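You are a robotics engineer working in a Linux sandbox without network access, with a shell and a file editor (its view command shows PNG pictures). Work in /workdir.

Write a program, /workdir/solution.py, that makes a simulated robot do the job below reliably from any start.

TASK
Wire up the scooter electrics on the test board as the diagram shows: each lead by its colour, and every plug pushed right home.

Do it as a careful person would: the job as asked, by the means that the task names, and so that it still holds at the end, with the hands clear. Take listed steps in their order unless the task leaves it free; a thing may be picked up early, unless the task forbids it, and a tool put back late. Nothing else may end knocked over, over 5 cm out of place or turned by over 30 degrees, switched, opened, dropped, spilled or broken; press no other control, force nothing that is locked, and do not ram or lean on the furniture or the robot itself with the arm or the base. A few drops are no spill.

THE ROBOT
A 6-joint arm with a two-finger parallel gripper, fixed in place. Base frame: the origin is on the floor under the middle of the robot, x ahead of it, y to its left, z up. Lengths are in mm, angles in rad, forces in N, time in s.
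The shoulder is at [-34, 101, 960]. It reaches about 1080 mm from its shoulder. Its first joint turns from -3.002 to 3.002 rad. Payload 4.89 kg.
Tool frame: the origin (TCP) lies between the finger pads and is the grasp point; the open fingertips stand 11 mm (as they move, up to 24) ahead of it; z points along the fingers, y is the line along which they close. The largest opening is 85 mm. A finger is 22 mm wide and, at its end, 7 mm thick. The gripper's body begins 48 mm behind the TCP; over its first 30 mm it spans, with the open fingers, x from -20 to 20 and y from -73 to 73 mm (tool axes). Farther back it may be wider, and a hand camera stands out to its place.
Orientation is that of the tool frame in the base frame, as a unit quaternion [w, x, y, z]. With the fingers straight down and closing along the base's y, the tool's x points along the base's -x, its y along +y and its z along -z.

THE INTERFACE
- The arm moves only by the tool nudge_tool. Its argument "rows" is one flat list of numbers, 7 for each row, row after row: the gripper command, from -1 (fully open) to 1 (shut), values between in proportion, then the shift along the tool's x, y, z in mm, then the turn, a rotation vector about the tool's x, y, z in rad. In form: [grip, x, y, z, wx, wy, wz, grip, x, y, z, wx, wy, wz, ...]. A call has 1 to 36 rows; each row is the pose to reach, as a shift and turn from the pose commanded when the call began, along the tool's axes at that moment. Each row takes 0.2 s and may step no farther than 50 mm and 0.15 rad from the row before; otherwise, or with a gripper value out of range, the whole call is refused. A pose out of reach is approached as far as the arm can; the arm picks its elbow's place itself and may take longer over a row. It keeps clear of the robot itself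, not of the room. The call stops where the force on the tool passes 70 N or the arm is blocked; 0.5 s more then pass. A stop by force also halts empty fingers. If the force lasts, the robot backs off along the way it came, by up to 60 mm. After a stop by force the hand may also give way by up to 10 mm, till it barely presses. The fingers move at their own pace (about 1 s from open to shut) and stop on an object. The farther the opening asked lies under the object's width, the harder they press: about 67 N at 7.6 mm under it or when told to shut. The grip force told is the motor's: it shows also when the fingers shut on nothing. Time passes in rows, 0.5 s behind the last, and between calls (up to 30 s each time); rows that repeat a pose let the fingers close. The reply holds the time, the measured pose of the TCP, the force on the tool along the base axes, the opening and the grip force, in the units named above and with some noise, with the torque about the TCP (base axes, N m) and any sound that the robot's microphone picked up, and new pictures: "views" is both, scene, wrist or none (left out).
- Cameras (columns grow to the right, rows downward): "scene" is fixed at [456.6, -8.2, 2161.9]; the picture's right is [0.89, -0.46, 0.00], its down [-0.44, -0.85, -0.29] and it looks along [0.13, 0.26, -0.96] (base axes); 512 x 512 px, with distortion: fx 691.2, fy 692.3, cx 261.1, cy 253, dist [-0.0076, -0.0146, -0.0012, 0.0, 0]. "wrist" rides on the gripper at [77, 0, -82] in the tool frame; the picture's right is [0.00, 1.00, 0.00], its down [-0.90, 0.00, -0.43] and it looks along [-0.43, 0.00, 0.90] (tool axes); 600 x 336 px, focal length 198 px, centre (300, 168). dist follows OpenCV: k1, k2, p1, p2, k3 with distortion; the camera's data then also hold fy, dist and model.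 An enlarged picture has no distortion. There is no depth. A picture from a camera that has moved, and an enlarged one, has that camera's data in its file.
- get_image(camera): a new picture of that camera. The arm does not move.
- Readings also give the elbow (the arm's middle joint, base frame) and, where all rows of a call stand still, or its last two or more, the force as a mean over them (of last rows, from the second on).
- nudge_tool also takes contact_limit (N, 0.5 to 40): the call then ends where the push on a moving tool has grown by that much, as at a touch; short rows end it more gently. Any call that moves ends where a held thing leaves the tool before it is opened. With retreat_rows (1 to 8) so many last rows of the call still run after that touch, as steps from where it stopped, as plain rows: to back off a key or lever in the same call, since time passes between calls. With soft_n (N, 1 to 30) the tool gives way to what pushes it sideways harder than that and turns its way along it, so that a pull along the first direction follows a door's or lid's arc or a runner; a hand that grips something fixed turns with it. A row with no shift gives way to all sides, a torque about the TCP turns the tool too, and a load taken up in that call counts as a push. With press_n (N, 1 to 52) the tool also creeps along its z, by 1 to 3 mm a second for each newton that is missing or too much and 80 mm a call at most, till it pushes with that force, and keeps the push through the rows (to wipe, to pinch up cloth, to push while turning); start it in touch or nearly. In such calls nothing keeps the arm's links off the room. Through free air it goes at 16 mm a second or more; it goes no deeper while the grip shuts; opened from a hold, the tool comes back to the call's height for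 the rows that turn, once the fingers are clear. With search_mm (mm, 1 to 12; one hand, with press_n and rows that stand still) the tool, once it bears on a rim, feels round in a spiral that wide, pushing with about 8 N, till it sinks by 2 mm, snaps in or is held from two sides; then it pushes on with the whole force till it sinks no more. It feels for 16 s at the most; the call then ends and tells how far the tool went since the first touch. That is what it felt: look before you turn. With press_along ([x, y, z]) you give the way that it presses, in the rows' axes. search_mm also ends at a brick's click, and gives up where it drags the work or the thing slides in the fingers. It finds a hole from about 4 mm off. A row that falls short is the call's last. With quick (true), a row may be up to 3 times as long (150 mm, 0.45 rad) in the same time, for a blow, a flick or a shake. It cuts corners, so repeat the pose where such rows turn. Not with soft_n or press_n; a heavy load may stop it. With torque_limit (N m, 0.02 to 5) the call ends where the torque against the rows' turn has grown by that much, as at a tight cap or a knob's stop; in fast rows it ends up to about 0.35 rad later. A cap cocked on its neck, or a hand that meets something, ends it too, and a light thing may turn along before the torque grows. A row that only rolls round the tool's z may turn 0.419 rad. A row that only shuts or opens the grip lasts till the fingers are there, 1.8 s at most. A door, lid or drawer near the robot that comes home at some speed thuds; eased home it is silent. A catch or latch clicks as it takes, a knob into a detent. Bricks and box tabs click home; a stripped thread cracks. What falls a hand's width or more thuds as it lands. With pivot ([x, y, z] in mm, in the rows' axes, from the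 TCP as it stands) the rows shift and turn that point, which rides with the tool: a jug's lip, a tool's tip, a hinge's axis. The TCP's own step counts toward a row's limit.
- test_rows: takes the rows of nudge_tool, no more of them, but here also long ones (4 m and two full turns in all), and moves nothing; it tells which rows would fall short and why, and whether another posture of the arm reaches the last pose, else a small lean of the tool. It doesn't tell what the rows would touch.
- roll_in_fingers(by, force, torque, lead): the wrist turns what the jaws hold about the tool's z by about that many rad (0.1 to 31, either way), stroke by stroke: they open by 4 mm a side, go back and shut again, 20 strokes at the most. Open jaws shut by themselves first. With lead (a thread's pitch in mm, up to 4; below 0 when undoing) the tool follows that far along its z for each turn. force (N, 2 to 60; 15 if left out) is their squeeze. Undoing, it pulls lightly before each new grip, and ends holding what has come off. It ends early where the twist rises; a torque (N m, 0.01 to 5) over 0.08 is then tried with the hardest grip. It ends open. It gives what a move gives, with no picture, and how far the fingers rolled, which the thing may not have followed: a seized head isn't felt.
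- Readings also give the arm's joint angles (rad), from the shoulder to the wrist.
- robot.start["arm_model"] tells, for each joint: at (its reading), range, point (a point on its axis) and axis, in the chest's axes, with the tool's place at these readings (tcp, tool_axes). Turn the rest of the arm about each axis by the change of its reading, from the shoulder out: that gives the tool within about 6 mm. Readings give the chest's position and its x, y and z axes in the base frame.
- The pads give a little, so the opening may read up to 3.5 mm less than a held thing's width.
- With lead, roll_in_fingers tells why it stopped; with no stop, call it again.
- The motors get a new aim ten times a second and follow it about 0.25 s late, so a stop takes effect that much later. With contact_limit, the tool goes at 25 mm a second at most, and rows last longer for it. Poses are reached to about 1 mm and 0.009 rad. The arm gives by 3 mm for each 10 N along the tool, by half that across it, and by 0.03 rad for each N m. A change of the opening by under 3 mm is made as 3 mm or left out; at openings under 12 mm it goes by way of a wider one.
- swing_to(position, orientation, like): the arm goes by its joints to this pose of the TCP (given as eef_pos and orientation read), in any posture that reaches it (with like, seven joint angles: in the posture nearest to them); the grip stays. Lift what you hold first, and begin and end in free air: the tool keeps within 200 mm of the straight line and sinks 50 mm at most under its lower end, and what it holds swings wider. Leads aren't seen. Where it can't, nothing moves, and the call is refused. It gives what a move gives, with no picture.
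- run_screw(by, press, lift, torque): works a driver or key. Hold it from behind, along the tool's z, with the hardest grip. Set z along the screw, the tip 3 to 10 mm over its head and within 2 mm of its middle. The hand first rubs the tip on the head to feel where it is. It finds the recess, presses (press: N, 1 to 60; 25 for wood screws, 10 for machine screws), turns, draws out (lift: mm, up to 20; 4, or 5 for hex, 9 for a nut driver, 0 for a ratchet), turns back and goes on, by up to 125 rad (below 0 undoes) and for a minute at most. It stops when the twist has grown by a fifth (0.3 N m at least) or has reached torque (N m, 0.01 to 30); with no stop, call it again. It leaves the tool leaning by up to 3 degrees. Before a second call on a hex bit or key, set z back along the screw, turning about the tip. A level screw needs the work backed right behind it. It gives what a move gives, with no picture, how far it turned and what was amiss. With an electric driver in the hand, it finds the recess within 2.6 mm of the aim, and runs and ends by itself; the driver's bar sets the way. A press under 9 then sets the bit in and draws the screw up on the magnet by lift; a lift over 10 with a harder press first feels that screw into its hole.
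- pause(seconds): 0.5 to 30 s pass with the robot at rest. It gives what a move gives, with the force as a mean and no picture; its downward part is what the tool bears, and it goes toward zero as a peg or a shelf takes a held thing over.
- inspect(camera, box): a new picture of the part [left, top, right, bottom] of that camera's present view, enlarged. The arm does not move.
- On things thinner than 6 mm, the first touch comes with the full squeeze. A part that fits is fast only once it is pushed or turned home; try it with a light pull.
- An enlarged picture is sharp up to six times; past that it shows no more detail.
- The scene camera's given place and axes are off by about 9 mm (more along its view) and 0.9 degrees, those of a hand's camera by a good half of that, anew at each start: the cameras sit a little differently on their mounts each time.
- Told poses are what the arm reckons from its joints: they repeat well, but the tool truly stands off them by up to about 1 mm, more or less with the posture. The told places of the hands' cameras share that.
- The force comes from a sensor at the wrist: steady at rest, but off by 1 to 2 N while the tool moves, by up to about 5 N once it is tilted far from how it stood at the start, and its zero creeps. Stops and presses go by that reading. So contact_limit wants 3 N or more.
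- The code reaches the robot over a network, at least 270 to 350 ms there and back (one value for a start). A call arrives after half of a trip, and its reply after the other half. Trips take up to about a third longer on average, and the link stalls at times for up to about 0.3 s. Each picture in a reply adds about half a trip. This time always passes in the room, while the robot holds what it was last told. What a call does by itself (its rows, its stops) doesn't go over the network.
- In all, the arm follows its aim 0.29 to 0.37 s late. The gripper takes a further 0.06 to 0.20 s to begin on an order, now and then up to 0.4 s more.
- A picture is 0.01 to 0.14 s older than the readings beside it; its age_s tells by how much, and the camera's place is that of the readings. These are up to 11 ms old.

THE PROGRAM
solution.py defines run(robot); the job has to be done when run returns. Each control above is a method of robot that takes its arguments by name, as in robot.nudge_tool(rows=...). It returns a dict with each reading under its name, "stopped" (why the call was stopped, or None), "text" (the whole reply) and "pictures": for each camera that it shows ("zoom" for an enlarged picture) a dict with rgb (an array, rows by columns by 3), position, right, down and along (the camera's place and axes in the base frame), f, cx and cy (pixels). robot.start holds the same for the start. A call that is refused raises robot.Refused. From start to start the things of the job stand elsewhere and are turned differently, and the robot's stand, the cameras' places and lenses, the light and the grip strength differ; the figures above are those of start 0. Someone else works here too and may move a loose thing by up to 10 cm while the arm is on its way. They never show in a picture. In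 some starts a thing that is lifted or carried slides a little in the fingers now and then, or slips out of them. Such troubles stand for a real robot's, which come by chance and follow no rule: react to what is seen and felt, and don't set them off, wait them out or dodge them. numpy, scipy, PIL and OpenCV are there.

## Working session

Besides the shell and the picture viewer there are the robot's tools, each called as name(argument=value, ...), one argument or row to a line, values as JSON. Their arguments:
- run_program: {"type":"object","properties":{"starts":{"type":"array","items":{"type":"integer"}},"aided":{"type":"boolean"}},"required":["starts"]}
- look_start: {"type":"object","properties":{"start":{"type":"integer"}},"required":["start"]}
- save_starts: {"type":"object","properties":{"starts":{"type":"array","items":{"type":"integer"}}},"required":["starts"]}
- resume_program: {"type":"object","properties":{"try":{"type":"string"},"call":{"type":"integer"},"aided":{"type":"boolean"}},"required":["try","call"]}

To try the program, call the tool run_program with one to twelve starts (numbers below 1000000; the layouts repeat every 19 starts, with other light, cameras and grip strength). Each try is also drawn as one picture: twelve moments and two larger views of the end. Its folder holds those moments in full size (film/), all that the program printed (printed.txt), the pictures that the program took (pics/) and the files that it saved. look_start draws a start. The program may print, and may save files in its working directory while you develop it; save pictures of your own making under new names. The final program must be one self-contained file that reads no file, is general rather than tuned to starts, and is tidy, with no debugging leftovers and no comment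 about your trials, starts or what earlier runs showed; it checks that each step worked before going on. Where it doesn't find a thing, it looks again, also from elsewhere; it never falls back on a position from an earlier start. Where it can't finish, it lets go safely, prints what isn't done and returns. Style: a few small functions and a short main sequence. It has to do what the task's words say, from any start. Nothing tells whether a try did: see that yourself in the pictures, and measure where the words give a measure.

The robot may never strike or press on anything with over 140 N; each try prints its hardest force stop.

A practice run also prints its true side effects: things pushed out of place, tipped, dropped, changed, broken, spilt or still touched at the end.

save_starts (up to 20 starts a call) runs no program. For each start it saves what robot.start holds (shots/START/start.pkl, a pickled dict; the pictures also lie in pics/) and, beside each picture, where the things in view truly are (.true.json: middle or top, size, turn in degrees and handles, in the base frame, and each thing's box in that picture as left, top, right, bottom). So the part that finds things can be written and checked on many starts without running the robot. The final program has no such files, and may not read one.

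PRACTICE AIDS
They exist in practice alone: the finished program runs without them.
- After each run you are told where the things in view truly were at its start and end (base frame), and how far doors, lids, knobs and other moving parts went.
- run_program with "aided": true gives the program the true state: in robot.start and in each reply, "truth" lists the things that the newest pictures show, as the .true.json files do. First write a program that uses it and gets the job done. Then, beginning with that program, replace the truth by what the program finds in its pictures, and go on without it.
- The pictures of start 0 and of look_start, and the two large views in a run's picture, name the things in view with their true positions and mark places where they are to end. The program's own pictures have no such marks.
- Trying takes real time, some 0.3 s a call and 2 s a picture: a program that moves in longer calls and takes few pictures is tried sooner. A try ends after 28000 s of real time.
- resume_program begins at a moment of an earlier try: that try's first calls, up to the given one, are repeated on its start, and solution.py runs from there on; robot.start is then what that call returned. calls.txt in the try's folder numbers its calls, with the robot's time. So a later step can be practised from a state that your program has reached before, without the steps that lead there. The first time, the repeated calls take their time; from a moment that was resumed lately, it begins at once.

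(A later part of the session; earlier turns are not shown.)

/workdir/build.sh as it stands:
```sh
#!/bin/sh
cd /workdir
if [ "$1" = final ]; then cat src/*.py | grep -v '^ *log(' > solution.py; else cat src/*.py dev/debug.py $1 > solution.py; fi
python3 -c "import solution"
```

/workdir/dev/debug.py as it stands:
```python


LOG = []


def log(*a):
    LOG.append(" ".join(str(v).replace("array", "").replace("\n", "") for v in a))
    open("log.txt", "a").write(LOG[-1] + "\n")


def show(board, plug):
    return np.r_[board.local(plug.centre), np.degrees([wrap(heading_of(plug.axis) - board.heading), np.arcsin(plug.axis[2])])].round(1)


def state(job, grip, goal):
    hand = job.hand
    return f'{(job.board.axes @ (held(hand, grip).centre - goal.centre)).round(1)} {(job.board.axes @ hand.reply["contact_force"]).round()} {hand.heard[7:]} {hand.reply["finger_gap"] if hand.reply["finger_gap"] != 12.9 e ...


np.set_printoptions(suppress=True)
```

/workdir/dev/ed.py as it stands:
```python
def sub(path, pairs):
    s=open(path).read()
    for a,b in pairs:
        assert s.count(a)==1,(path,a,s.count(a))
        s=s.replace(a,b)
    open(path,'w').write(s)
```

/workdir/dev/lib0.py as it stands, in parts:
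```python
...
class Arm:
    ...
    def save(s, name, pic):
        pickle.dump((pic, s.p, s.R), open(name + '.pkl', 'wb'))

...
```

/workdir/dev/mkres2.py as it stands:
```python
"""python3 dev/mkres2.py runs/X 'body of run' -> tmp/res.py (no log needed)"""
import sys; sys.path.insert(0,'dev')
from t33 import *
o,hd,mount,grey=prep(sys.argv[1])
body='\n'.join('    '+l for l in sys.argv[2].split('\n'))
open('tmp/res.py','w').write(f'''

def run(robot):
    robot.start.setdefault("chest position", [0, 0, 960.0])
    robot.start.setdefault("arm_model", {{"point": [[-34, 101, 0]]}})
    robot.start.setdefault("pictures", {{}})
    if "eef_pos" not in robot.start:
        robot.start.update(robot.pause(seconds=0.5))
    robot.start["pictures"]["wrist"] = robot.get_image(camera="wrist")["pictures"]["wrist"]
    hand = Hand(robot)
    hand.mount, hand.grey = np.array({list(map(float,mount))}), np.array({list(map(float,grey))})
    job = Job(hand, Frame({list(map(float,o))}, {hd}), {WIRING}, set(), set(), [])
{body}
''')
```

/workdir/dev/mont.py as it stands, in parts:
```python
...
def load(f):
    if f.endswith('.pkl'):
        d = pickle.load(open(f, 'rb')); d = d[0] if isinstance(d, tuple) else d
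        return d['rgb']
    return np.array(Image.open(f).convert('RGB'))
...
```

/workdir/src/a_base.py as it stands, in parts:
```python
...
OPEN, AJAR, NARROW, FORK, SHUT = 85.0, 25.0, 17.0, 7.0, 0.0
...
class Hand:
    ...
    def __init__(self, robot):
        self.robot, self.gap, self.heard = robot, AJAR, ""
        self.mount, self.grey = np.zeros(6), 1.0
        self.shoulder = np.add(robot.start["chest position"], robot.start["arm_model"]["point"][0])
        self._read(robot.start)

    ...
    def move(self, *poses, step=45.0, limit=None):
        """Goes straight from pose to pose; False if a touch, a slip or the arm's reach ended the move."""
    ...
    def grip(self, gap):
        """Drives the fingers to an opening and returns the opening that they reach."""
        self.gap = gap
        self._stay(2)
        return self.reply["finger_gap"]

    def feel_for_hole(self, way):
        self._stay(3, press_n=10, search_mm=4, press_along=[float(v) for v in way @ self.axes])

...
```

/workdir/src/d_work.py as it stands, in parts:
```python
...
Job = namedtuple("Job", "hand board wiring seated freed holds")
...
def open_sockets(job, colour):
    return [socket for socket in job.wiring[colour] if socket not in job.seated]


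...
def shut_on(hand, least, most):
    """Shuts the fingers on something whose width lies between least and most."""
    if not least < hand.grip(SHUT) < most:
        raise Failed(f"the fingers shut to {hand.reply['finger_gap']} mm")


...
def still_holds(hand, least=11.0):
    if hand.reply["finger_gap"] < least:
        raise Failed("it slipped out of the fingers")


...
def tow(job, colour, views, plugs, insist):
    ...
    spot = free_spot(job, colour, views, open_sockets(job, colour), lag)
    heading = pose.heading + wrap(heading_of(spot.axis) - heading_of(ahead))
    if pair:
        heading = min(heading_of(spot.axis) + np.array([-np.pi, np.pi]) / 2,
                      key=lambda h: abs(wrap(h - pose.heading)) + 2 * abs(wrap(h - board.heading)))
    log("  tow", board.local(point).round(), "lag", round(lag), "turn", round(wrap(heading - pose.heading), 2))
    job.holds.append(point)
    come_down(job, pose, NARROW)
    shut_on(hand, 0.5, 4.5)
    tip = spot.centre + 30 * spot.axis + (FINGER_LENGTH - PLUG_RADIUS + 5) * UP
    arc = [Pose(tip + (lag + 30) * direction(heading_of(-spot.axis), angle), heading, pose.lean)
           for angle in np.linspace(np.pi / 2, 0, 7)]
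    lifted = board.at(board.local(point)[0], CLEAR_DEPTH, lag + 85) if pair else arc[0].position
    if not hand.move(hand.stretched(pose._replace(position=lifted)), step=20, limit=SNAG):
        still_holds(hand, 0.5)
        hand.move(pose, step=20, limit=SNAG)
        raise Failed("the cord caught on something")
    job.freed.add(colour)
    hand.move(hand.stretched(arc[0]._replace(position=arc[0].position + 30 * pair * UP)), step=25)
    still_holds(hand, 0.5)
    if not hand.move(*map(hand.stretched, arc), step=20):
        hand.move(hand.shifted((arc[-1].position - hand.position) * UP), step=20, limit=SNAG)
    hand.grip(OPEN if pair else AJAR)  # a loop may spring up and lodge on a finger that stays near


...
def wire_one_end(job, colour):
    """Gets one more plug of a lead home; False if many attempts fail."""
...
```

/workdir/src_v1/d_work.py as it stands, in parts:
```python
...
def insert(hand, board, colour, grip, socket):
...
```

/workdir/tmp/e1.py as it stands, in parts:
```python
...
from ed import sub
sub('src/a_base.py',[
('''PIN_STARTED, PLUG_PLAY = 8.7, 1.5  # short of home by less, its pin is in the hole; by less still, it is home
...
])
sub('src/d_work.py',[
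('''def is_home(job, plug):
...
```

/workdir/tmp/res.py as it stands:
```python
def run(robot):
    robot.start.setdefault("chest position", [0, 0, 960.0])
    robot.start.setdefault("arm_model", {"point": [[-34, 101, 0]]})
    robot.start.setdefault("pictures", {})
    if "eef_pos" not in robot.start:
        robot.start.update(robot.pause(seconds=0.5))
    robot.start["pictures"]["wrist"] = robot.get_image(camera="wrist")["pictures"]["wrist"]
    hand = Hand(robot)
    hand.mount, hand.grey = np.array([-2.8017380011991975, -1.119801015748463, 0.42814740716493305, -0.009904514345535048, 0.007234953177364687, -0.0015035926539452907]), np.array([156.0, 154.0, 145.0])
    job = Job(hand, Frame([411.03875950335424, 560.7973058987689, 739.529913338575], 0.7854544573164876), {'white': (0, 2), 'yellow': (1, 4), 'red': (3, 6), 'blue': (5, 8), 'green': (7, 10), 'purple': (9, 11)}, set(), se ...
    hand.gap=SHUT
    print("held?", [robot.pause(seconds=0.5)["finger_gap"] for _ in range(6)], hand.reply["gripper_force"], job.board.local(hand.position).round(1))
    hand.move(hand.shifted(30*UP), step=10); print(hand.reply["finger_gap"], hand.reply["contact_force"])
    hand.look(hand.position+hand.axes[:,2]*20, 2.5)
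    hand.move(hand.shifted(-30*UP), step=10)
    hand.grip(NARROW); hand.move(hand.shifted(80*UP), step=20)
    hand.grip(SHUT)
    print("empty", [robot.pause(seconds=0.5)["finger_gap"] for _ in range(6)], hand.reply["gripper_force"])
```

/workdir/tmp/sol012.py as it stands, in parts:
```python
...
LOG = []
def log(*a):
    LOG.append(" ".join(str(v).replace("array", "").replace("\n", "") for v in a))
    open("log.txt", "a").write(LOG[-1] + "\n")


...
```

run_program(
  starts=[933276,163337,789108,11115,567911,141113,721335,123502],
  aided=true,
)

```text
start 933276: the program ran to its end; ended at 111 s after 53 calls; force stops 0; side effects: none; picture: runs/050_start933276/film.png
truly, at the start (base frame, mm): yellow lead middle [295.0, 447.0, 743.0]; yellow plug middle [340.0, 534.0, 746.0], turned -48.0 degrees; yellow plug middle [388.0, 481.0, 746.0], turned -48.0 degrees; red lead middle [371.0, 279.0, 743.0]; red plug middle [384.0, 377.0, 746.0], turned -29.0 degrees; red plug middle [447.0, 341.0, 746.0], turned -29.0 degrees; white lead middle [478.0, 175.0, 743.0]; white plug middle [524.0, 262.0, 746.0], turned -49.0 degrees; white plug middle [571.0, 208.0, 746.0], turned -49.0 degrees; purple lead middle [606.0, 149.0, 743.0]; purple plug middle [648.0, 238.0, 746.0], turned -47.0 degrees; purple plug middle [698.0, 186.0, 746.0], turned -47.0 degrees; blue lead middle [696.0, -7.0, 743.0]; blue plug middle [707.0, 91.0, 746.0], turned -28.0 degrees; blue plug middle [771.0, 57.0, 746.0], turned -28.0 degrees; green lead middle [776.0, -67.0, 743.0]
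truly, at the end (base frame, mm): yellow lead middle [295.0, 447.0, 743.0]; yellow plug middle [340.0, 534.0, 746.0], turned -48.0 degrees; yellow plug middle [388.0, 481.0, 746.0], turned -48.0 degrees; red lead middle [365.0, 271.0, 743.0]; red plug middle [363.0, 375.0, 747.0], turned -28.0 degrees; red plug middle [454.0, 326.0, 747.0], turned -29.0 degrees; white lead middle [478.0, 175.0, 743.0]; white plug middle [524.0, 262.0, 746.0], turned -49.0 degrees; white plug middle [571.0, 208.0, 746.0], turned -49.0 degrees; purple lead middle [606.0, 149.0, 743.0]; purple plug middle [648.0, 238.0, 746.0], turned -47.0 degrees; purple plug middle [698.0, 186.0, 746.0], turned -47.0 degrees; blue lead middle [695.0, -12.0, 743.0]; blue plug middle [698.0, 91.0, 747.0], turned -27.0 degrees; blue plug middle [776.0, 46.0, 747.0], turned -25.0 degrees; green lead middle [776.0, -67.0, 743.0]
empty (0.0, 47.5) (0.0, 47.0) red -282 (0.4, 67.1) (0.4, 66.9) blue -252 (2.3, 66.5) (2.3, 67.3)

start 163337: the program ran to its end; ended at 109 s after 53 calls; force stops 0; side effects: none; picture: runs/050_start163337/film.png
truly, at the start (base frame, mm): yellow lead middle [328.0, 513.0, 743.0]; yellow plug middle [369.0, 603.0, 746.0], turned -46.0 degrees; yellow plug middle [418.0, 550.0, 747.0], turned -45.0 degrees; red lead middle [418.0, 527.0, 743.0]; red plug middle [499.0, 583.0, 746.0], turned -77.0 degrees; red plug middle [516.0, 513.0, 746.0], turned -77.0 degrees; white lead middle [544.0, 363.0, 743.0]; white plug middle [575.0, 457.0, 746.0], turned -39.0 degrees; white plug middle [630.0, 411.0, 746.0], turned -39.0 degrees; purple lead middle [660.0, 314.0, 743.0]; purple plug middle [730.0, 383.0, 746.0], turned -67.0 degrees; purple plug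 middle [758.0, 317.0, 746.0], turned -67.0 degrees; blue lead middle [714.0, 119.0, 742.0]; blue plug middle [687.0, 213.0, 747.0], turned 2.0 degrees; blue plug middle [721.0, 206.0, 747.0], turned 17.0 degrees; green lead middle [801.0, 96.0, 743.0]
truly, at the end (base frame, mm): yellow lead middle [351.0, 497.0, 744.0]; yellow plug middle [370.0, 603.0, 747.0], turned -29.0 degrees; yellow plug middle [428.0, 545.0, 747.0], turned -25.0 degrees; red lead middle [407.0, 527.0, 743.0]; red plug middle [490.0, 605.0, 747.0], turned -65.0 degrees; red plug middle [491.0, 520.0, 747.0], turned -64.0 degrees; white lead middle [544.0, 363.0, 743.0]; white plug middle [575.0, 457.0, 746.0], turned -39.0 degrees; white plug middle [630.0, 411.0, 746.0], turned -39.0 degrees; purple lead middle [660.0, 314.0, 743.0]; purple plug middle [730.0, 383.0, 746.0], turned -67.0 degrees; purple plug middle [758.0, 317.0, 746.0], turned -67.0 degrees; blue lead middle [714.0, 112.0, 740.0]; blue plug middle [679.0, 205.0, 747.0], turned -3.0 degrees; blue plug middle [744.0, 200.0, 747.0], turned 10.0 degrees; green lead middle [802.0, 95.0, 743.0]
empty (0.0, 37.4) (0.0, 37.9) red -204 (2.5, 53.3) (2.5, 53.0) blue -285 (0.8, 52.6) (0.8, 52.4)

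start 789108: the program ran to its end; ended at 106 s after 53 calls; force stops 0; side effects: none; picture: runs/050_start789108/film.png
truly, at the start (base frame, mm): yellow lead middle [344.0, 398.0, 741.0]; yellow plug middle [383.0, 488.0, 746.0], turned -44.0 degrees; yellow plug middle [434.0, 438.0, 746.0], turned -44.0 degrees; red lead middle [425.0, 446.0, 743.0]; red plug middle [462.0, 541.0, 746.0], turned -62.0 degrees; red plug middle [495.0, 478.0, 746.0], turned -62.0 degrees; white lead middle [492.0, 375.0, 743.0]; white plug middle [566.0, 440.0, 746.0], turned -70.0 degrees; white plug middle [591.0, 373.0, 746.0], turned -70.0 degrees; purple lead middle [630.0, 226.0, 744.0]; purple plug middle [661.0, 320.0, 746.0], turned -40.0 degrees; purple plug middle [717.0, 274.0, 747.0], turned -40.0 degrees; blue lead middle [682.0, 181.0, 743.0]; blue plug middle [754.0, 249.0, 746.0], turned -67.0 degrees; blue plug middle [781.0, 182.0, 746.0], turned -68.0 degrees; green lead middle [853.0, -8.0, 743.0]
truly, at the end (base frame, mm): yellow lead middle [323.0, 436.0, 741.0]; yellow plug middle [368.0, 499.0, 747.0], turned 158.0 degrees; yellow plug middle [412.0, 458.0, 746.0], turned 89.0 degrees; red lead middle [421.0, 436.0, 744.0]; red plug middle [452.0, 515.0, 747.0], turned -83.0 degrees; red plug middle [525.0, 445.0, 747.0], turned -91.0 degrees; white lead middle [492.0, 375.0, 743.0]; white plug middle [566.0, 440.0, 746.0], turned -70.0 degrees; white plug middle [591.0, 373.0, 746.0], turned -70.0 degrees; purple lead middle [631.0, 227.0, 743.0]; purple plug middle [662.0, 320.0, 747.0], turned -40.0 degrees; purple plug middle [716.0, 275.0, 747.0], turned -40.0 degrees; blue lead middle [678.0, 175.0, 745.0]; blue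 plug middle [750.0, 250.0, 747.0], turned -68.0 degrees; blue plug middle [775.0, 165.0, 747.0], turned -64.0 degrees; green lead middle [853.0, -8.0, 743.0]
empty (0.0, 43.1) (0.0, 42.3) red -218 (2.4, 59.7) (2.4, 59.7) blue -225 (1.9, 60.2) (1.6, 60.2)

start 11115: the program ran to its end; ended at 108 s after 53 calls; force stops 0; side effects: none; picture: runs/050_start11115/film.png
truly, at the start (base frame, mm): yellow lead middle [344.0, 398.0, 741.0]; yellow plug middle [383.0, 488.0, 746.0], turned -44.0 degrees; yellow plug middle [434.0, 438.0, 746.0], turned -44.0 degrees; red lead middle [425.0, 446.0, 743.0]; red plug middle [462.0, 541.0, 746.0], turned -62.0 degrees; red plug middle [495.0, 478.0, 746.0], turned -62.0 degrees; white lead middle [492.0, 375.0, 743.0]; white plug middle [566.0, 440.0, 746.0], turned -70.0 degrees; white plug middle [591.0, 373.0, 746.0], turned -70.0 degrees; purple lead middle [630.0, 226.0, 744.0]; purple plug middle [661.0, 320.0, 746.0], turned -40.0 degrees; purple plug middle [717.0, 274.0, 747.0], turned -40.0 degrees; blue lead middle [682.0, 181.0, 743.0]; blue plug middle [754.0, 249.0, 746.0], turned -67.0 degrees; blue plug middle [781.0, 182.0, 746.0], turned -68.0 degrees; green lead middle [853.0, -8.0, 743.0]
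truly, at the end (base frame, mm): yellow lead middle [316.0, 444.0, 741.0]; yellow plug middle [366.0, 502.0, 747.0], turned 151.0 degrees; yellow plug middle [407.0, 470.0, 747.0], turned 95.0 degrees; red lead middle [419.0, 437.0, 744.0]; red plug middle [446.0, 524.0, 747.0], turned -73.0 degrees; red plug middle [518.0, 454.0, 747.0], turned -83.0 degrees; white lead middle [492.0, 375.0, 743.0]; white plug middle [566.0, 440.0, 746.0], turned -70.0 degrees; white plug middle [591.0, 373.0, 746.0], turned -70.0 degrees; purple lead middle [631.0, 227.0, 743.0]; purple plug middle [662.0, 320.0, 746.0], turned -40.0 degrees; purple plug middle [716.0, 275.0, 747.0], turned -39.0 degrees; blue lead middle [678.0, 176.0, 745.0]; blue plug middle [749.0, 247.0, 747.0], turned -70.0 degrees; blue plug middle [775.0, 176.0, 747.0], turned -62.0 degrees; green lead middle [853.0, -8.0, 743.0]
empty (0.0, 46.0) (0.0, 45.8) red -220 (2.4, 64.3) (2.4, 64.2) blue -226 (2.4, 64.9) (1.9, 64.2)

start 567911: the program ran to its end; ended at 108 s after 53 calls; force stops 0; side effects: none; picture: runs/050_start567911/film.png
truly, at the start (base frame, mm): yellow lead middle [347.0, 301.0, 743.0]; yellow plug middle [406.0, 380.0, 746.0], turned -58.0 degrees; yellow plug middle [444.0, 319.0, 746.0], turned -58.0 degrees; red lead middle [513.0, 255.0, 743.0]; red plug middle [533.0, 352.0, 746.0], turned -33.0 degrees; red plug middle [593.0, 313.0, 746.0], turned -33.0 degrees; white lead middle [571.0, 175.0, 743.0]; white plug middle [631.0, 253.0, 746.0], turned -59.0 degrees; white plug middle [669.0, 192.0, 746.0], turned -59.0 degrees; purple lead middle [686.0, 51.0, 743.0]; purple plug middle [708.0, 146.0, 746.0], turned -35.0 degrees; purple plug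 middle [768.0, 105.0, 746.0], turned -35.0 degrees; blue lead middle [782.0, -51.0, 743.0]; blue plug middle [808.0, 44.0, 746.0], turned -36.0 degrees; blue plug middle [866.0, 1.0, 746.0], turned -36.0 degrees; green lead middle [866.0, -129.0, 743.0]
truly, at the end (base frame, mm): yellow lead middle [347.0, 301.0, 743.0]; yellow plug middle [406.0, 380.0, 746.0], turned -58.0 degrees; yellow plug middle [444.0, 319.0, 746.0], turned -58.0 degrees; red lead middle [508.0, 248.0, 743.0]; red plug middle [513.0, 351.0, 747.0], turned -34.0 degrees; red plug middle [602.0, 296.0, 747.0], turned -33.0 degrees; white lead middle [571.0, 175.0, 743.0]; white plug middle [631.0, 253.0, 746.0], turned -59.0 degrees; white plug middle [669.0, 192.0, 746.0], turned -59.0 degrees; purple lead middle [686.0, 51.0, 743.0]; purple plug middle [708.0, 146.0, 746.0], turned -35.0 degrees; purple plug middle [768.0, 105.0, 746.0], turned -35.0 degrees; blue lead middle [780.0, -57.0, 743.0]; blue plug middle [798.0, 44.0, 747.0], turned -38.0 degrees; blue plug middle [876.0, -18.0, 747.0], turned -39.0 degrees; green lead middle [866.0, -129.0, 743.0]
empty (0.0, 44.3) (0.0, 44.0) red -198 (2.3, 63.1) (2.3, 63.1) blue -222 (2.0, 62.4) (1.7, 62.3)

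start 141113: the program ran to its end; ended at 105 s after 53 calls; force stops 0; side effects: none; picture: runs/050_start141113/film.png
truly, at the start (base frame, mm): yellow lead middle [345.0, 398.0, 741.0]; yellow plug middle [383.0, 488.0, 746.0], turned -44.0 degrees; yellow plug middle [434.0, 438.0, 746.0], turned -44.0 degrees; red lead middle [425.0, 445.0, 743.0]; red plug middle [462.0, 541.0, 746.0], turned -62.0 degrees; red plug middle [496.0, 478.0, 746.0], turned -62.0 degrees; white lead middle [492.0, 375.0, 743.0]; white plug middle [566.0, 440.0, 746.0], turned -70.0 degrees; white plug middle [591.0, 372.0, 746.0], turned -70.0 degrees; purple lead middle [630.0, 226.0, 744.0]; purple plug middle [662.0, 320.0, 746.0], turned -40.0 degrees; purple plug middle [717.0, 274.0, 747.0], turned -40.0 degrees; blue lead middle [682.0, 181.0, 743.0]; blue plug middle [754.0, 249.0, 746.0], turned -67.0 degrees; blue plug middle [781.0, 182.0, 746.0], turned -68.0 degrees; green lead middle [853.0, -8.0, 743.0]
truly, at the end (base frame, mm): yellow lead middle [322.0, 438.0, 741.0]; yellow plug middle [366.0, 500.0, 748.0], turned 158.0 degrees; yellow plug middle [411.0, 460.0, 746.0], turned 89.0 degrees; red lead middle [422.0, 436.0, 744.0]; red plug middle [454.0, 515.0, 747.0], turned -83.0 degrees; red plug middle [524.0, 446.0, 747.0], turned -88.0 degrees; white lead middle [492.0, 375.0, 743.0]; white plug middle [566.0, 440.0, 746.0], turned -70.0 degrees; white plug middle [591.0, 372.0, 746.0], turned -70.0 degrees; purple lead middle [630.0, 227.0, 743.0]; purple plug middle [662.0, 319.0, 747.0], turned -40.0 degrees; purple plug middle [716.0, 275.0, 747.0], turned -40.0 degrees; blue lead middle [677.0, 173.0, 745.0]; blue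 plug middle [747.0, 251.0, 747.0], turned -67.0 degrees; blue plug middle [777.0, 154.0, 747.0], turned -73.0 degrees; green lead middle [853.0, -8.0, 743.0]
empty (0.0, 43.2) (0.0, 42.2) red -218 (2.4, 60.1) (2.4, 59.6) blue -226 (2.4, 59.7) (2.9, 59.5)

start 721335: the program ran to its end; ended at 106 s after 53 calls; force stops 0; side effects: none; picture: runs/050_start721335/film.png
truly, at the start (base frame, mm): yellow lead middle [345.0, 398.0, 741.0]; yellow plug middle [383.0, 488.0, 746.0], turned -44.0 degrees; yellow plug middle [434.0, 438.0, 746.0], turned -44.0 degrees; red lead middle [425.0, 445.0, 743.0]; red plug middle [462.0, 541.0, 746.0], turned -62.0 degrees; red plug middle [496.0, 478.0, 746.0], turned -62.0 degrees; white lead middle [492.0, 375.0, 743.0]; white plug middle [566.0, 440.0, 746.0], turned -70.0 degrees; white plug middle [591.0, 372.0, 746.0], turned -70.0 degrees; purple lead middle [630.0, 226.0, 744.0]; purple plug middle [662.0, 320.0, 746.0], turned -40.0 degrees; purple plug middle [717.0, 274.0, 747.0], turned -40.0 degrees; blue lead middle [682.0, 181.0, 743.0]; blue plug middle [754.0, 249.0, 746.0], turned -67.0 degrees; blue plug middle [781.0, 182.0, 746.0], turned -68.0 degrees; green lead middle [853.0, -8.0, 743.0]
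truly, at the end (base frame, mm): yellow lead middle [324.0, 436.0, 741.0]; yellow plug middle [367.0, 499.0, 747.0], turned 158.0 degrees; yellow plug middle [413.0, 462.0, 747.0], turned 94.0 degrees; red lead middle [422.0, 437.0, 744.0]; red plug middle [454.0, 514.0, 747.0], turned -84.0 degrees; red plug middle [522.0, 452.0, 747.0], turned -86.0 degrees; white lead middle [492.0, 375.0, 743.0]; white plug middle [566.0, 440.0, 746.0], turned -70.0 degrees; white plug middle [591.0, 372.0, 746.0], turned -70.0 degrees; purple lead middle [630.0, 227.0, 743.0]; purple plug middle [662.0, 319.0, 747.0], turned -40.0 degrees; purple plug middle [716.0, 275.0, 747.0], turned -40.0 degrees; blue lead middle [679.0, 176.0, 745.0]; blue plug middle [748.0, 253.0, 747.0], turned -65.0 degrees; blue plug middle [776.0, 171.0, 747.0], turned -64.0 degrees; green lead middle [853.0, -8.0, 743.0]
empty (0.0, 35.2) (0.0, 35.6) red -218 (2.3, 50.0) (2.3, 50.2) blue -225 (2.3, 49.2) (2.3, 49.9)

start 123502: the program ran to its end; ended at 110 s after 53 calls; force stops 0; side effects: none; picture: runs/050_start123502/film.png
truly, at the start (base frame, mm): yellow lead middle [446.0, 381.0, 743.0]; yellow plug middle [423.0, 477.0, 746.0], turned -8.0 degrees; yellow plug middle [494.0, 467.0, 746.0], turned -8.0 degrees; red lead middle [540.0, 371.0, 743.0]; red plug middle [577.0, 463.0, 746.0], turned -43.0 degrees; red plug middle [629.0, 414.0, 746.0], turned -43.0 degrees; white lead middle [623.0, 234.0, 743.0]; white plug middle [652.0, 329.0, 746.0], turned -38.0 degrees; white plug middle [708.0, 285.0, 746.0], turned -38.0 degrees; purple lead middle [703.0, 142.0, 743.0]; purple plug middle [746.0, 230.0, 746.0], turned -47.0 degrees; purple plug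 middle [795.0, 177.0, 746.0], turned -47.0 degrees; blue lead middle [796.0, 68.0, 743.0]; blue plug middle [827.0, 161.0, 746.0], turned -39.0 degrees; blue plug middle [883.0, 116.0, 746.0], turned -39.0 degrees; green lead middle [910.0, -40.0, 743.0]
truly, at the end (base frame, mm): yellow lead middle [446.0, 381.0, 743.0]; yellow plug middle [423.0, 477.0, 746.0], turned -8.0 degrees; yellow plug middle [494.0, 467.0, 746.0], turned -8.0 degrees; red lead middle [536.0, 366.0, 743.0]; red plug middle [566.0, 466.0, 747.0], turned -44.0 degrees; red plug middle [630.0, 400.0, 747.0], turned -39.0 degrees; white lead middle [623.0, 234.0, 743.0]; white plug middle [652.0, 329.0, 746.0], turned -38.0 degrees; white plug middle [708.0, 285.0, 746.0], turned -38.0 degrees; purple lead middle [703.0, 142.0, 743.0]; purple plug middle [746.0, 230.0, 746.0], turned -47.0 degrees; purple plug middle [795.0, 177.0, 746.0], turned -47.0 degrees; blue lead middle [792.0, 60.0, 743.0]; blue plug middle [811.0, 160.0, 747.0], turned -40.0 degrees; blue plug middle [889.0, 97.0, 747.0], turned -40.0 degrees; green lead middle [910.0, -40.0, 743.0]
empty (0.0, 45.2) (0.0, 44.6) red -198 (2.0, 62.9) (1.2, 62.7) blue -230 (2.0, 62.5) (2.0, 62.4)
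```

```bash
cd /workdir && sed -n 251,259p runs/047_start163337/calls.txt | tr '\n' ';'; echo; sed -n 238,246p runs/036_start789108/calls.txt | tr '\n' ';'; cat > tmp/say.py <<'E'


def run(robot):
    print([l[:150] for l in robot.start["text"].splitlines() if l.split(":")[0] in ("finger_gap", "gripper_force", "heard", "eef_pos") or "stopped" in l], robot.start["stopped"])
    robot.get_image(camera="wrist")
E
./build.sh tmp/say.py
```

```text
251 569.4 s inspect;252 573.5 s nudge_tool;253 576.2 s nudge_tool;254 578.2 s nudge_tool;255 587.8 s nudge_tool;256 591.1 s nudge_tool;257 592.9 s nudge_tool;258 596.7 s nudge_tool;259 597.1 s inspect;
238 520.6 s inspect;239 524.4 s nudge_tool;240 527.3 s nudge_tool;241 529.2 s nudge_tool;242 538.8 s nudge_tool;243 541.5 s nudge_tool;244 543.2 s nudge_tool;245 547.1 s nudge_tool;246 547.4 s inspect;
```

resume_program(
  try="047_start163337",
  call=256,
)

```text
start 163337: the program ran to its end; ended at 592 s after 1 calls; force stops 0; side effects: none; picture: runs/051_start163337/film.png
truly, at the start (base frame, mm): yellow lead middle [328.0, 513.0, 743.0]; yellow plug middle [369.0, 603.0, 746.0], turned -46.0 degrees; yellow plug middle [418.0, 550.0, 747.0], turned -45.0 degrees; red lead middle [418.0, 527.0, 743.0]; red plug middle [499.0, 583.0, 746.0], turned -77.0 degrees; red plug middle [516.0, 513.0, 746.0], turned -77.0 degrees; white lead middle [544.0, 363.0, 743.0]; white plug middle [575.0, 457.0, 746.0], turned -39.0 degrees; white plug middle [630.0, 411.0, 746.0], turned -39.0 degrees; purple lead middle [660.0, 314.0, 743.0]; purple plug middle [730.0, 383.0, 746.0], turned -67.0 degrees; purple plug middle [758.0, 317.0, 746.0], turned -67.0 degrees; blue lead middle [714.0,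 119.0, 742.0]; blue plug middle [687.0, 213.0, 747.0], turned 2.0 degrees; blue plug middle [721.0, 206.0, 747.0], turned 17.0 degrees; green lead middle [801.0, 96.0, 743.0]
truly, at the end (base frame, mm): yellow lead middle [555.0, 501.0, 767.0]; yellow plug middle [539.0, 624.0, 782.0], turned -45.0 degrees; yellow plug middle [677.0, 486.0, 782.0], turned -45.0 degrees; red lead middle [654.0, 401.0, 763.0]; red plug middle [642.0, 522.0, 782.0], turned -45.0 degrees; red plug middle [776.0, 388.0, 782.0], turned -45.0 degrees; white lead middle [462.0, 624.0, 901.0]; white plug middle [434.0, 654.0, 813.0], turned -46.0 degrees; white plug middle [487.0, 600.0, 806.0], turned -45.0 degrees; purple lead middle [878.0, 167.0, 767.0]; purple plug middle [882.0, 281.0, 782.0], turned -45.0 degrees; purple plug middle [992.0, 172.0, 782.0], turned -45.0 degrees; blue lead middle [725.0, 330.0, 766.0]; blue plug middle [713.0, 451.0, 782.0], turned -45.0 degrees; blue plug middle [847.0, 317.0, 782.0], turned -45.0 degrees; green lead middle [818.0, 233.0, 767.0]
['eef_pos: [460.6, 623.7, 979.5]', 'finger_gap: 0.0', 'gripper_force: 49.5'] None
```

resume_program(
  try="036_start789108",
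  call=243,
)

```text
start 789108: the program ran to its end; ended at 542 s after 1 calls; force stops 0; side effects: wi white lead is still touched; picture: runs/052_start789108/film.png
truly, at the start (base frame, mm): yellow lead middle [344.0, 398.0, 741.0]; yellow plug middle [383.0, 488.0, 746.0], turned -44.0 degrees; yellow plug middle [434.0, 438.0, 746.0], turned -44.0 degrees; red lead middle [425.0, 446.0, 743.0]; red plug middle [462.0, 541.0, 746.0], turned -62.0 degrees; red plug middle [495.0, 478.0, 746.0], turned -62.0 degrees; white lead middle [492.0, 375.0, 743.0]; white plug middle [566.0, 440.0, 746.0], turned -70.0 degrees; white plug middle [591.0, 373.0, 746.0], turned -70.0 degrees; purple lead middle [630.0, 226.0, 744.0]; purple plug middle [661.0, 320.0, 746.0], turned -40.0 degrees; purple plug middle [717.0, 274.0, 747.0], turned -40.0 degrees; blue lead middle [682.0, 181.0, 743.0]; blue plug middle [754.0, 249.0, 746.0], turned -67.0 degrees; blue plug middle [781.0, 182.0, 746.0], turned -68.0 degrees; green lead middle [853.0, -8.0, 743.0]
truly, at the end (base frame, mm): yellow lead middle [520.0, 466.0, 766.0]; yellow plug middle [504.0, 589.0, 782.0], turned -45.0 degrees; yellow plug middle [642.0, 451.0, 782.0], turned -46.0 degrees; red lead middle [628.0, 362.0, 761.0]; red plug middle [606.0, 486.0, 782.0], turned -45.0 degrees; red plug middle [741.0, 352.0, 782.0], turned -45.0 degrees; white lead middle [412.0, 572.0, 903.0]; white plug middle [386.0, 594.0, 820.0], turned -45.0 degrees; white plug middle [432.0, 547.0, 803.0], turned -45.0 degrees; purple lead middle [842.0, 133.0, 765.0]; purple plug middle [847.0, 246.0, 782.0], turned -45.0 degrees; purple plug middle [956.0, 136.0, 782.0], turned -45.0 degrees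; blue lead middle [690.0, 294.0, 765.0]; blue plug middle [677.0, 415.0, 782.0], turned -44.0 degrees; blue plug middle [811.0, 281.0, 782.0], turned -45.0 degrees; green lead middle [783.0, 197.0, 766.0]
['eef_pos: [410.3, 574.1, 986.0]', 'finger_gap: 0.3', 'gripper_force: 59.2'] None
```

```bash
cd /workdir && python3 dev/mkres2.py runs/047_start163337 'hand.gap=NARROW
r = lambda: (hand.reply["finger_gap"], hand.reply["gripper_force"])
low=hand.shifted()
print(job.board.local(hand.position).round())
for g in (1.5, 1.0, 0.5):
    hand.grip(g); out=[g, r()]
    hand.move(hand.shifted(150*UP), step=20, limit=SNAG); out+=[r()]
    hand.move(hand.shifted(100*direction(job.board.heading+np.pi/2))._replace(heading=hand.heading+0.8), low._replace(position=low.position+150*UP), step=25); out+=[r()]
    hand._read(robot.pause(seconds=8)); out+=[r()]
    hand.move(low, step=20, limit=SNAG); out+=[r(), hand.reply["stopped"]]
    hand.grip(NARROW); print(*out)
hand.move(hand.shifted(80*UP), step=20)
for g in (1.5, 1.0, 0.5):
    hand.grip(g); out=["empty", g, r()]
    hand.move(hand.shifted(10*UP)); print(*out, r()); hand.grip(NARROW)' && ./build.sh tmp/res.py
```

```text
(no output)
```

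resume_program(
  try="047_start163337",
  call=253,
)

```text
start 163337: the program ran to its end; ended at 684 s after 29 calls; force stops 0; side effects: wi white lead is still touched; picture: runs/053_start163337/film.png
truly, at the start (base frame, mm): yellow lead middle [328.0, 513.0, 743.0]; yellow plug middle [369.0, 603.0, 746.0], turned -46.0 degrees; yellow plug middle [418.0, 550.0, 747.0], turned -45.0 degrees; red lead middle [418.0, 527.0, 743.0]; red plug middle [499.0, 583.0, 746.0], turned -77.0 degrees; red plug middle [516.0, 513.0, 746.0], turned -77.0 degrees; white lead middle [544.0, 363.0, 743.0]; white plug middle [575.0, 457.0, 746.0], turned -39.0 degrees; white plug middle [630.0, 411.0, 746.0], turned -39.0 degrees; purple lead middle [660.0, 314.0, 743.0]; purple plug middle [730.0, 383.0, 746.0], turned -67.0 degrees; purple plug middle [758.0, 317.0, 746.0], turned -67.0 degrees; blue lead middle [714.0, 119.0, 742.0]; blue plug middle [687.0, 213.0, 747.0], turned 2.0 degrees; blue plug middle [721.0, 206.0, 747.0], turned 17.0 degrees; green lead middle [801.0, 96.0, 743.0]
truly, at the end (base frame, mm): yellow lead middle [555.0, 500.0, 769.0]; yellow plug middle [539.0, 624.0, 782.0], turned -45.0 degrees; yellow plug middle [677.0, 486.0, 782.0], turned -45.0 degrees; red lead middle [654.0, 401.0, 764.0]; red plug middle [642.0, 522.0, 782.0], turned -45.0 degrees; red plug middle [776.0, 388.0, 782.0], turned -45.0 degrees; white lead middle [493.0, 311.0, 839.0]; white plug middle [478.0, 350.0, 764.0], turned -53.0 degrees; white plug middle [533.0, 322.0, 759.0], turned -77.0 degrees; purple lead middle [878.0, 167.0, 767.0]; purple plug middle [882.0, 281.0, 782.0], turned -45.0 degrees; purple plug middle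 [992.0, 172.0, 782.0], turned -45.0 degrees; blue lead middle [725.0, 329.0, 768.0]; blue plug middle [713.0, 451.0, 782.0], turned -45.0 degrees; blue plug middle [847.0, 317.0, 782.0], turned -45.0 degrees; green lead middle [818.0, 233.0, 767.0]
[ 284. -250.   24.]
1.5 (2.1, 52.4) (1.5, 52.3) (1.1, 52.9) (0.0, 46.6) (0.0, 40.0) stopped in row 8: the force on the tool changed by as much as was asked; the commanded pose now lies on the row's line, as far along as the tool got
1.0 (0.0, 47.1) (0.0, 47.2) (0.0, 47.1) (0.0, 47.1) (0.0, 47.3) None
0.5 (0.0, 48.0) (0.0, 48.1) (0.0, 48.0) (0.0, 48.1) (0.0, 47.7) None
empty 1.5 (0.0, 45.1) (0.0, 45.1)
empty 1.0 (0.0, 45.3) (0.0, 45.2)
empty 0.5 (0.0, 45.2) (0.0, 46.0)
```

```bash
cd /workdir && cp tmp/final_e.py solution.py && cat src/*.py | grep -v '^ *log(' | cmp - tmp/final_e.py && echo "src = final_e" && python3 dev/mkres2.py runs/047_start163337 'hand.gap=NARROW
r = lambda: (hand.reply["finger_gap"], hand.reply["gripper_force"])
low=hand.shifted()
for g in (2.8, 2.5, 2.2):
    hand.grip(g); out=[g, r()]
    hand.move(hand.shifted(150*UP), step=20, limit=SNAG); out+=[r()]
    hand.move(hand.shifted(100*direction(job.board.heading+np.pi/2))._replace(heading=hand.heading+0.8), low._replace(position=low.position+150*UP), step=25); out+=[r()]
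    hand._read(robot.pause(seconds=8)); out+=[r()]
    t=robot.get_image(camera="scene")["truth"]; out+=[[x["centre"][2] for x in t if x["name"]=="white lead"]]
    hand.move(low, step=20, limit=SNAG); out+=[r(), (hand.reply["stopped"] or "")[:60]]
    hand.grip(NARROW); print(*out)
hand.grip(OPEN); hand.move(hand.shifted(80*UP), step=20); hand.grip(NARROW)
for g in (2.8, 2.5, 2.2, 2.0, 1.8):
    hand.grip(g); out=["empty", g, r()]
    hand.move(hand.shifted(10*UP)); print(*out, r()); hand.grip(NARROW)' && ./build.sh tmp/res.py
```

```text
src = final_e
```

resume_program(
  try="047_start163337",
  call=253,
  aided=true,
)

```text
start 163337: the program ran to its end; ended at 700 s after 40 calls; force stops 0; side effects: wi white lead a on the floor; wi white lead b on the floor; picture: runs/054_start163337/film.png
truly, at the start (base frame, mm): yellow lead middle [328.0, 513.0, 743.0]; yellow plug middle [369.0, 603.0, 746.0], turned -46.0 degrees; yellow plug middle [418.0, 550.0, 747.0], turned -45.0 degrees; red lead middle [418.0, 527.0, 743.0]; red plug middle [499.0, 583.0, 746.0], turned -77.0 degrees; red plug middle [516.0, 513.0, 746.0], turned -77.0 degrees; white lead middle [544.0, 363.0, 743.0]; white plug middle [575.0, 457.0, 746.0], turned -39.0 degrees; white plug middle [630.0, 411.0, 746.0], turned -39.0 degrees; purple lead middle [660.0, 314.0, 743.0]; purple plug middle [730.0, 383.0, 746.0], turned -67.0 degrees; purple plug middle [758.0, 317.0, 746.0], turned -67.0 degrees; blue lead middle [714.0, 119.0, 742.0]; blue plug middle [687.0, 213.0, 747.0], turned 2.0 degrees; blue plug middle [721.0, 206.0, 747.0], turned 17.0 degrees; green lead middle [801.0, 96.0, 743.0]
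truly, at the end (base frame, mm): yellow lead middle [555.0, 500.0, 769.0]; yellow plug middle [539.0, 624.0, 782.0], turned -45.0 degrees; yellow plug middle [677.0, 486.0, 782.0], turned -45.0 degrees; red lead middle [654.0, 401.0, 764.0]; red plug middle [642.0, 522.0, 782.0], turned -45.0 degrees; red plug middle [776.0, 388.0, 782.0], turned -45.0 degrees; white plug middle [415.0, 296.0, 7.0], turned -55.0 degrees; purple lead middle [878.0, 167.0, 767.0]; purple plug middle [882.0, 281.0, 782.0], turned -45.0 degrees; purple plug middle [992.0, 172.0, 782.0], turned -45.0 degrees; blue lead middle [725.0, 329.0, 768.0]; blue plug middle [713.0, 451.0, 782.0], turned -45.0 degrees; blue plug middle [847.0, 317.0, 782.0], turned -45.0 degrees; green lead middle [818.0, 233.0, 767.0]; green plug middle [812.0, 352.0, 782.0], turned -45.0 degrees; green plug middle [939.0, 225.0, 782.0], turned -45.0 degrees
2.8 (2.9, 1.4) (2.9, 0.4) (2.9, 0.3) (2.9, 0.7) [836.0] (2.9, 0.0) stopped in row 8: the force on the tool changed by as much a
2.5 (2.1, 0.0) (2.1, 0.0) (2.1, 0.0) (2.1, 0.1) [751.0] (2.1, 0.1) stopped in row 8: the force on the tool changed by as much a
2.2 (2.1, 0.6) (2.1, 0.0) (2.1, 0.1) (2.1, 0.1) [750.0] (2.1, 0.3) 
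empty 2.8 (2.1, 0.0) (2.1, 0.1)
empty 2.5 (2.5, 0.1) (2.5, 0.1)
empty 2.2 (2.9, 0.0) (2.9, 0.0)
empty 2.0 (1.5, 0.1) (1.5, 0.0)
empty 1.8 (1.1, 0.0) (1.1, 0.1)
```

```bash
cd /workdir && cat > tmp/e2.py <<'E'
import sys; sys.path.insert(0,'dev')
from ed import sub
sub('src/a_base.py',[
('''        self.robot, self.gap, self.heard = robot, AJAR, ""
        self.mount, self.grey = np.zeros(6), 1.0
''','''        self.robot, self.gap, self.heard = robot, AJAR, ""
        self.mount, self.grey, self.idle_force = np.zeros(6), 1.0, np.inf
'''),
('''    def feel_for_hole(self, way):''','''    def learn_idle_force(self):
        """Shuts the fingers on nothing and notes the force that this takes."""
        self.grip(SHUT)
        self.idle_force, self.gap = self.reply["gripper_force"], AJAR

    def is_empty(self):
        """Whether the fingers are shut on nothing. A cord may sink wholly into the pads, but shows by the force."""
        return self.reply["finger_gap"] < 0.1 and self.reply["gripper_force"] < 1.1 * self.idle_force

    def feel_for_hole(self, way):'''),
])
sub('src/d_work.py',[
('    if not least < hand.grip(SHUT) < most:','    if not least <= hand.grip(SHUT) < most or hand.is_empty():'),
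('    if hand.reply["finger_gap"] < least:','    if hand.reply["finger_gap"] < least or hand.is_empty():'),
('shut_on(hand, 0.5, 4.5)','shut_on(hand, 0, 4.5)'),
('''        still_holds(hand, 0.5)
        hand.move(pose''','''        still_holds(hand, 0)
        hand.move(pose'''),
('''    still_holds(hand, 0.5)
    if not hand.move(*map''','''    log("  cord", hand.reply["finger_gap"], hand.reply["gripper_force"])
    still_holds(hand, 0)
    if not hand.move(*map'''),
('''    hand.grip(OPEN if pair else AJAR)''','''    log("  cord laid", hand.reply["finger_gap"], hand.reply["gripper_force"])
    hand.grip(OPEN if pair else AJAR)'''),
('''    try:
        job = Job(''','''    try:
        hand.learn_idle_force()
        job = Job('''),
])
E
python3 tmp/e2.py && cat > dev/res_white.sh <<'E'
#!/bin/sh
# dev/res_white.sh RUN IDLE : finishes the white lead from a moment before its tow
python3 dev/mkres2.py runs/$1 'hand.idle_force='$2'
job.seated.update([1,3,4,5,6,7,8,9,10,11]); job.freed.update(c for c in job.wiring if c!="white")
while open_sockets(job,"white") and wire_one_end(job,"white"): pass
print("\n".join(l[:130] for l in LOG if "force on the tool changed" not in l and "push" not in l and "again" not in l))' && ./build.sh tmp/res.py
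E
chmod +x dev/res_white.sh && dev/res_white.sh 047_start163337 37.4
```

```text
(no output)
```

resume_program(
  try="047_start163337",
  call=245,
)

```text
start 163337: the program ran to its end; ended at 683 s after 55 calls; force stops 0; side effects: none; picture: runs/055_start163337/film.png
truly, at the start (base frame, mm): yellow lead middle [328.0, 513.0, 743.0]; yellow plug middle [369.0, 603.0, 746.0], turned -46.0 degrees; yellow plug middle [418.0, 550.0, 747.0], turned -45.0 degrees; red lead middle [418.0, 527.0, 743.0]; red plug middle [499.0, 583.0, 746.0], turned -77.0 degrees; red plug middle [516.0, 513.0, 746.0], turned -77.0 degrees; white lead middle [544.0, 363.0, 743.0]; white plug middle [575.0, 457.0, 746.0], turned -39.0 degrees; white plug middle [630.0, 411.0, 746.0], turned -39.0 degrees; purple lead middle [660.0, 314.0, 743.0]; purple plug middle [730.0, 383.0, 746.0], turned -67.0 degrees; purple plug middle [758.0, 317.0, 746.0], turned -67.0 degrees; blue lead middle [714.0, 119.0, 742.0]; blue plug middle [687.0, 213.0, 747.0], turned 2.0 degrees; blue plug middle [721.0, 206.0, 747.0], turned 17.0 degrees; green lead middle [801.0, 96.0, 743.0]
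truly, at the end (base frame, mm): yellow lead middle [555.0, 501.0, 767.0]; yellow plug middle [539.0, 624.0, 782.0], turned -45.0 degrees; yellow plug middle [677.0, 486.0, 782.0], turned -45.0 degrees; red lead middle [654.0, 401.0, 763.0]; red plug middle [642.0, 522.0, 782.0], turned -45.0 degrees; red plug middle [776.0, 388.0, 782.0], turned -45.0 degrees; white lead middle [464.0, 580.0, 765.0]; white plug middle [472.0, 691.0, 782.0], turned -45.0 degrees; white plug middle [575.0, 589.0, 782.0], turned -45.0 degrees; purple lead middle [878.0, 167.0, 767.0]; purple plug middle [882.0, 281.0, 782.0], turned -45.0 degrees; purple plug middle [992.0, 172.0, 782.0], turned -45.0 degrees; blue lead middle [725.0, 330.0, 766.0]; blue plug middle [713.0, 451.0, 782.0], turned -45.0 degrees; blue plug middle [847.0, 317.0, 782.0], turned -45.0 degrees; green lead middle [818.0, 233.0, 767.0]
white [0, 2] [([311., -96.,  10.]), ([256., -96.,   0.])] t 566.1
  tow [ 284. -250.    2.] lag 150 turn 0.17
  down [ 0.1  0.3 -0.5]
  cord 1.1 52.6
  cord laid 1.1 52.8
white [0, 2] [([  -5., -108.,    0.]), ([ 70., -98.,  10.])] t 607.1
  crowding [0. 0. 0.]
  plug [  70.7 -102.5    6.1    9.4   -1.9] 0.96 lean 0.2
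  down [-0.3  0.7 -0.1]
  in hand [-0.4 -0.6  0.1] [ 0.1 -0.7] 0.83
   at [-0.2 -6.2 -0.1] [-1. -7.  0.]  12.7
white [0] [([  -4., -104.,   50.])] t 646.9
  crowding [0. 0. 0.]
  plug [  -1.9 -106.7    5.8   47.1   -0.9] 0.97 lean 0.2
  down [0.6 0.7 0.3]
  in hand [-0.5 -0.6  0.2] [-0.1 -1. ] 1.0
   at [-0.7 -6.  -0. ] [-2. -7. -2.]  12.7
```

```bash
cd /workdir && dev/res_white.sh 048_start933276 47.5
```

```text
(no output)
```

resume_program(
  try="048_start933276",
  call=231,
)

```text
start 933276: the program ran to its end; ended at 810 s after 114 calls; force stops 0; side effects: none; picture: runs/056_start933276/film.png
truly, at the start (base frame, mm): yellow lead middle [295.0, 447.0, 743.0]; yellow plug middle [340.0, 534.0, 746.0], turned -48.0 degrees; yellow plug middle [388.0, 481.0, 746.0], turned -48.0 degrees; red lead middle [371.0, 279.0, 743.0]; red plug middle [384.0, 377.0, 746.0], turned -29.0 degrees; red plug middle [447.0, 341.0, 746.0], turned -29.0 degrees; white lead middle [478.0, 175.0, 743.0]; white plug middle [524.0, 262.0, 746.0], turned -49.0 degrees; white plug middle [571.0, 208.0, 746.0], turned -49.0 degrees; purple lead middle [606.0, 149.0, 743.0]; purple plug middle [648.0, 238.0, 746.0], turned -47.0 degrees; purple plug middle [698.0, 186.0, 746.0], turned -47.0 degrees; blue lead middle [696.0, -7.0, 743.0]; blue plug middle [707.0, 91.0, 746.0], turned -28.0 degrees; blue plug middle [771.0, 57.0, 746.0], turned -28.0 degrees; green lead middle [776.0, -67.0, 743.0]
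truly, at the end (base frame, mm): yellow lead middle [484.0, 359.0, 767.0]; yellow plug middle [468.0, 483.0, 781.0], turned -45.0 degrees; yellow plug middle [606.0, 345.0, 782.0], turned -45.0 degrees; red lead middle [584.0, 258.0, 766.0]; red plug middle [571.0, 380.0, 782.0], turned -45.0 degrees; red plug middle [705.0, 246.0, 782.0], turned -45.0 degrees; white lead middle [390.0, 454.0, 799.0]; white plug middle [401.0, 550.0, 782.0], turned -46.0 degrees; white plug middle [504.0, 448.0, 782.0], turned -54.0 degrees; purple lead middle [807.0, 26.0, 765.0]; purple plug middle [812.0, 140.0, 782.0], turned -45.0 degrees; purple plug middle [921.0, 30.0, 782.0], turned -45.0 degrees; blue lead middle [654.0, 188.0, 767.0]; blue plug middle [642.0, 310.0, 782.0], turned -45.0 degrees; blue plug middle [776.0, 175.0, 782.0], turned -45.0 degrees; green lead middle [747.0, 91.0, 765.0]
Setback with the white lead: the plug is not where it was seen.
white [0, 2] [([ 292., -128.,  -10.]), ([ 361., -138.,    0.])] t 552.6
  tow [ 285. -251.    2.] lag 182 turn 1.4
  down [-0.1  0.4  0.6]
  cord 1.6 67.1
  cord laid 1.2 66.5
white [0, 2] [([  50., -115.,   10.])] t 607.0
 socket 0 [ 0. -2. -0.] [0.  0.2] 0.12
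 socket 2 [-0.1  3.   0. ] [-0.6  0.3] 0.12
  crowding [0. 0. 0.]
  plug [  50.1 -118.     6.5   13.8   -2.4] 0.96 lean 0.2
  down [-0.2 -0.   0.3]
  in hand [-0.8  0.2  0.2] [ 0.2 -0.5] 0.92
   at [ 0.  -6.5 -0.2] [  1. -10.   2.]  12.7
white [0] [] t 674.2
 socket 0 [ 0.  -2.5 -0. ] [0.1 0.2] 0.12
  tow [ 108. -245.    2.] lag 50 turn 2.28
  down [-0.4  0.2  0.6]
  cord 2.0 67.5
  cord laid 2.0 66.6
white [0] [([  68., -102., -130.])] t 724.2
  crowding [0. 0. 0.]
  plug [ 59.8 -95.4   3.7  54.   -4.4] 0.59 lean 0.2
  FAILED the plug is not where it was seen
white [0] [([  68., -102., -130.])] t 735.1
  tow [ 27. -69.   2.] lag 52 turn 2.98
  down [ 0.1 -0.1  0.5]
  cord 2.3 66.6
  cord laid 2.3 66.7
white [0] [([ 12., -86.,  20.])] t 775.1
  crowding [0. 0. 0.]
  plug [ 12.  -89.4   7.   22.4  -1.5] 0.96 lean 0.2
  down [ 0.2 -0.2  0.1]
  in hand [-0.5 -0.2  0.1] [ 0.3 -1.1] 0.96
   at [ 0.  -6.7  0.3] [ 1. -8.  3.]  12.7
```

```bash
cd /workdir && cp tmp/final_e.py solution.py && python3 - <<'E'
import sys; sys.path.insert(0,'dev')
import glob, json
from PIL import Image, ImageDraw
fs=sorted(glob.glob('runs/056_start933276/pics/*zoom.png'))
print(len(fs), [ (k, round(json.load(open(f[:-4]+'.json')).get('f',0)/198,1)) for k,f in enumerate(fs)])
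E
ls runs/056_start933276/film | tr '\n' ' '
```

```text
34 [(0, 1.5), (1, 1.5), (2, 1.5), (3, 1.5), (4, 2.5), (5, 2.5), (6, 1.5), (7, 1.5), (8, 1.5), (9, 1.5), (10, 1.5), (11, 4.0), (12, 4.0), (13, 2.5), (14, 2.8), (15, 3.8), (16, 1.5), (17, 1.5), (18, 1.5), (19, 1.5), (20, 1.5), (21, 4.0), (22, 2.5), (23, 2.5), (24, 1.5), (25, 2.5), (26, 2.8), (27, 1.5), (28, 2.5), (29, 2.5), (30, 1.5), (31, 2.5), (32, 2.8), (33, 3.8)]
00_0s.png 01_28s.png 02_55s.png 03_105s.png 04_143s.png 05_191s.png 06_240s.png 07_310s.png 08_393s.png 09_553s.png 10_686s.png 11_810s.png 
```

```bash
cd /workdir && cat > dev/mont.py <<'E'
"""python3 dev/mont.py runs/X scale cols k k k ... (k-th zoom picture of the folder)"""
import sys, glob
from PIL import Image, ImageDraw
run,S,C=sys.argv[1],float(sys.argv[2]),int(sys.argv[3]); ks=list(map(int,sys.argv[4:]))
fs=sorted(glob.glob(run+'/pics/*zoom.png')); W,H=int(600*S),int(336*S)
M=Image.new('RGB',(C*W,-(-len(ks)//C)*H))
for n,k in enumerate(ks):
    im=Image.open(fs[k]).convert('RGB').resize((W,H)); ImageDraw.Draw(im).text((3,3),str(k),fill='cyan'); M.paste(im,(n%C*W,n//C*H))
M.save('tmp/m.png')
E
python3 dev/mont.py runs/056_start933276 0.7 3 5 6 13 16 22 24 25 30 33
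```

```text
(no output)
```

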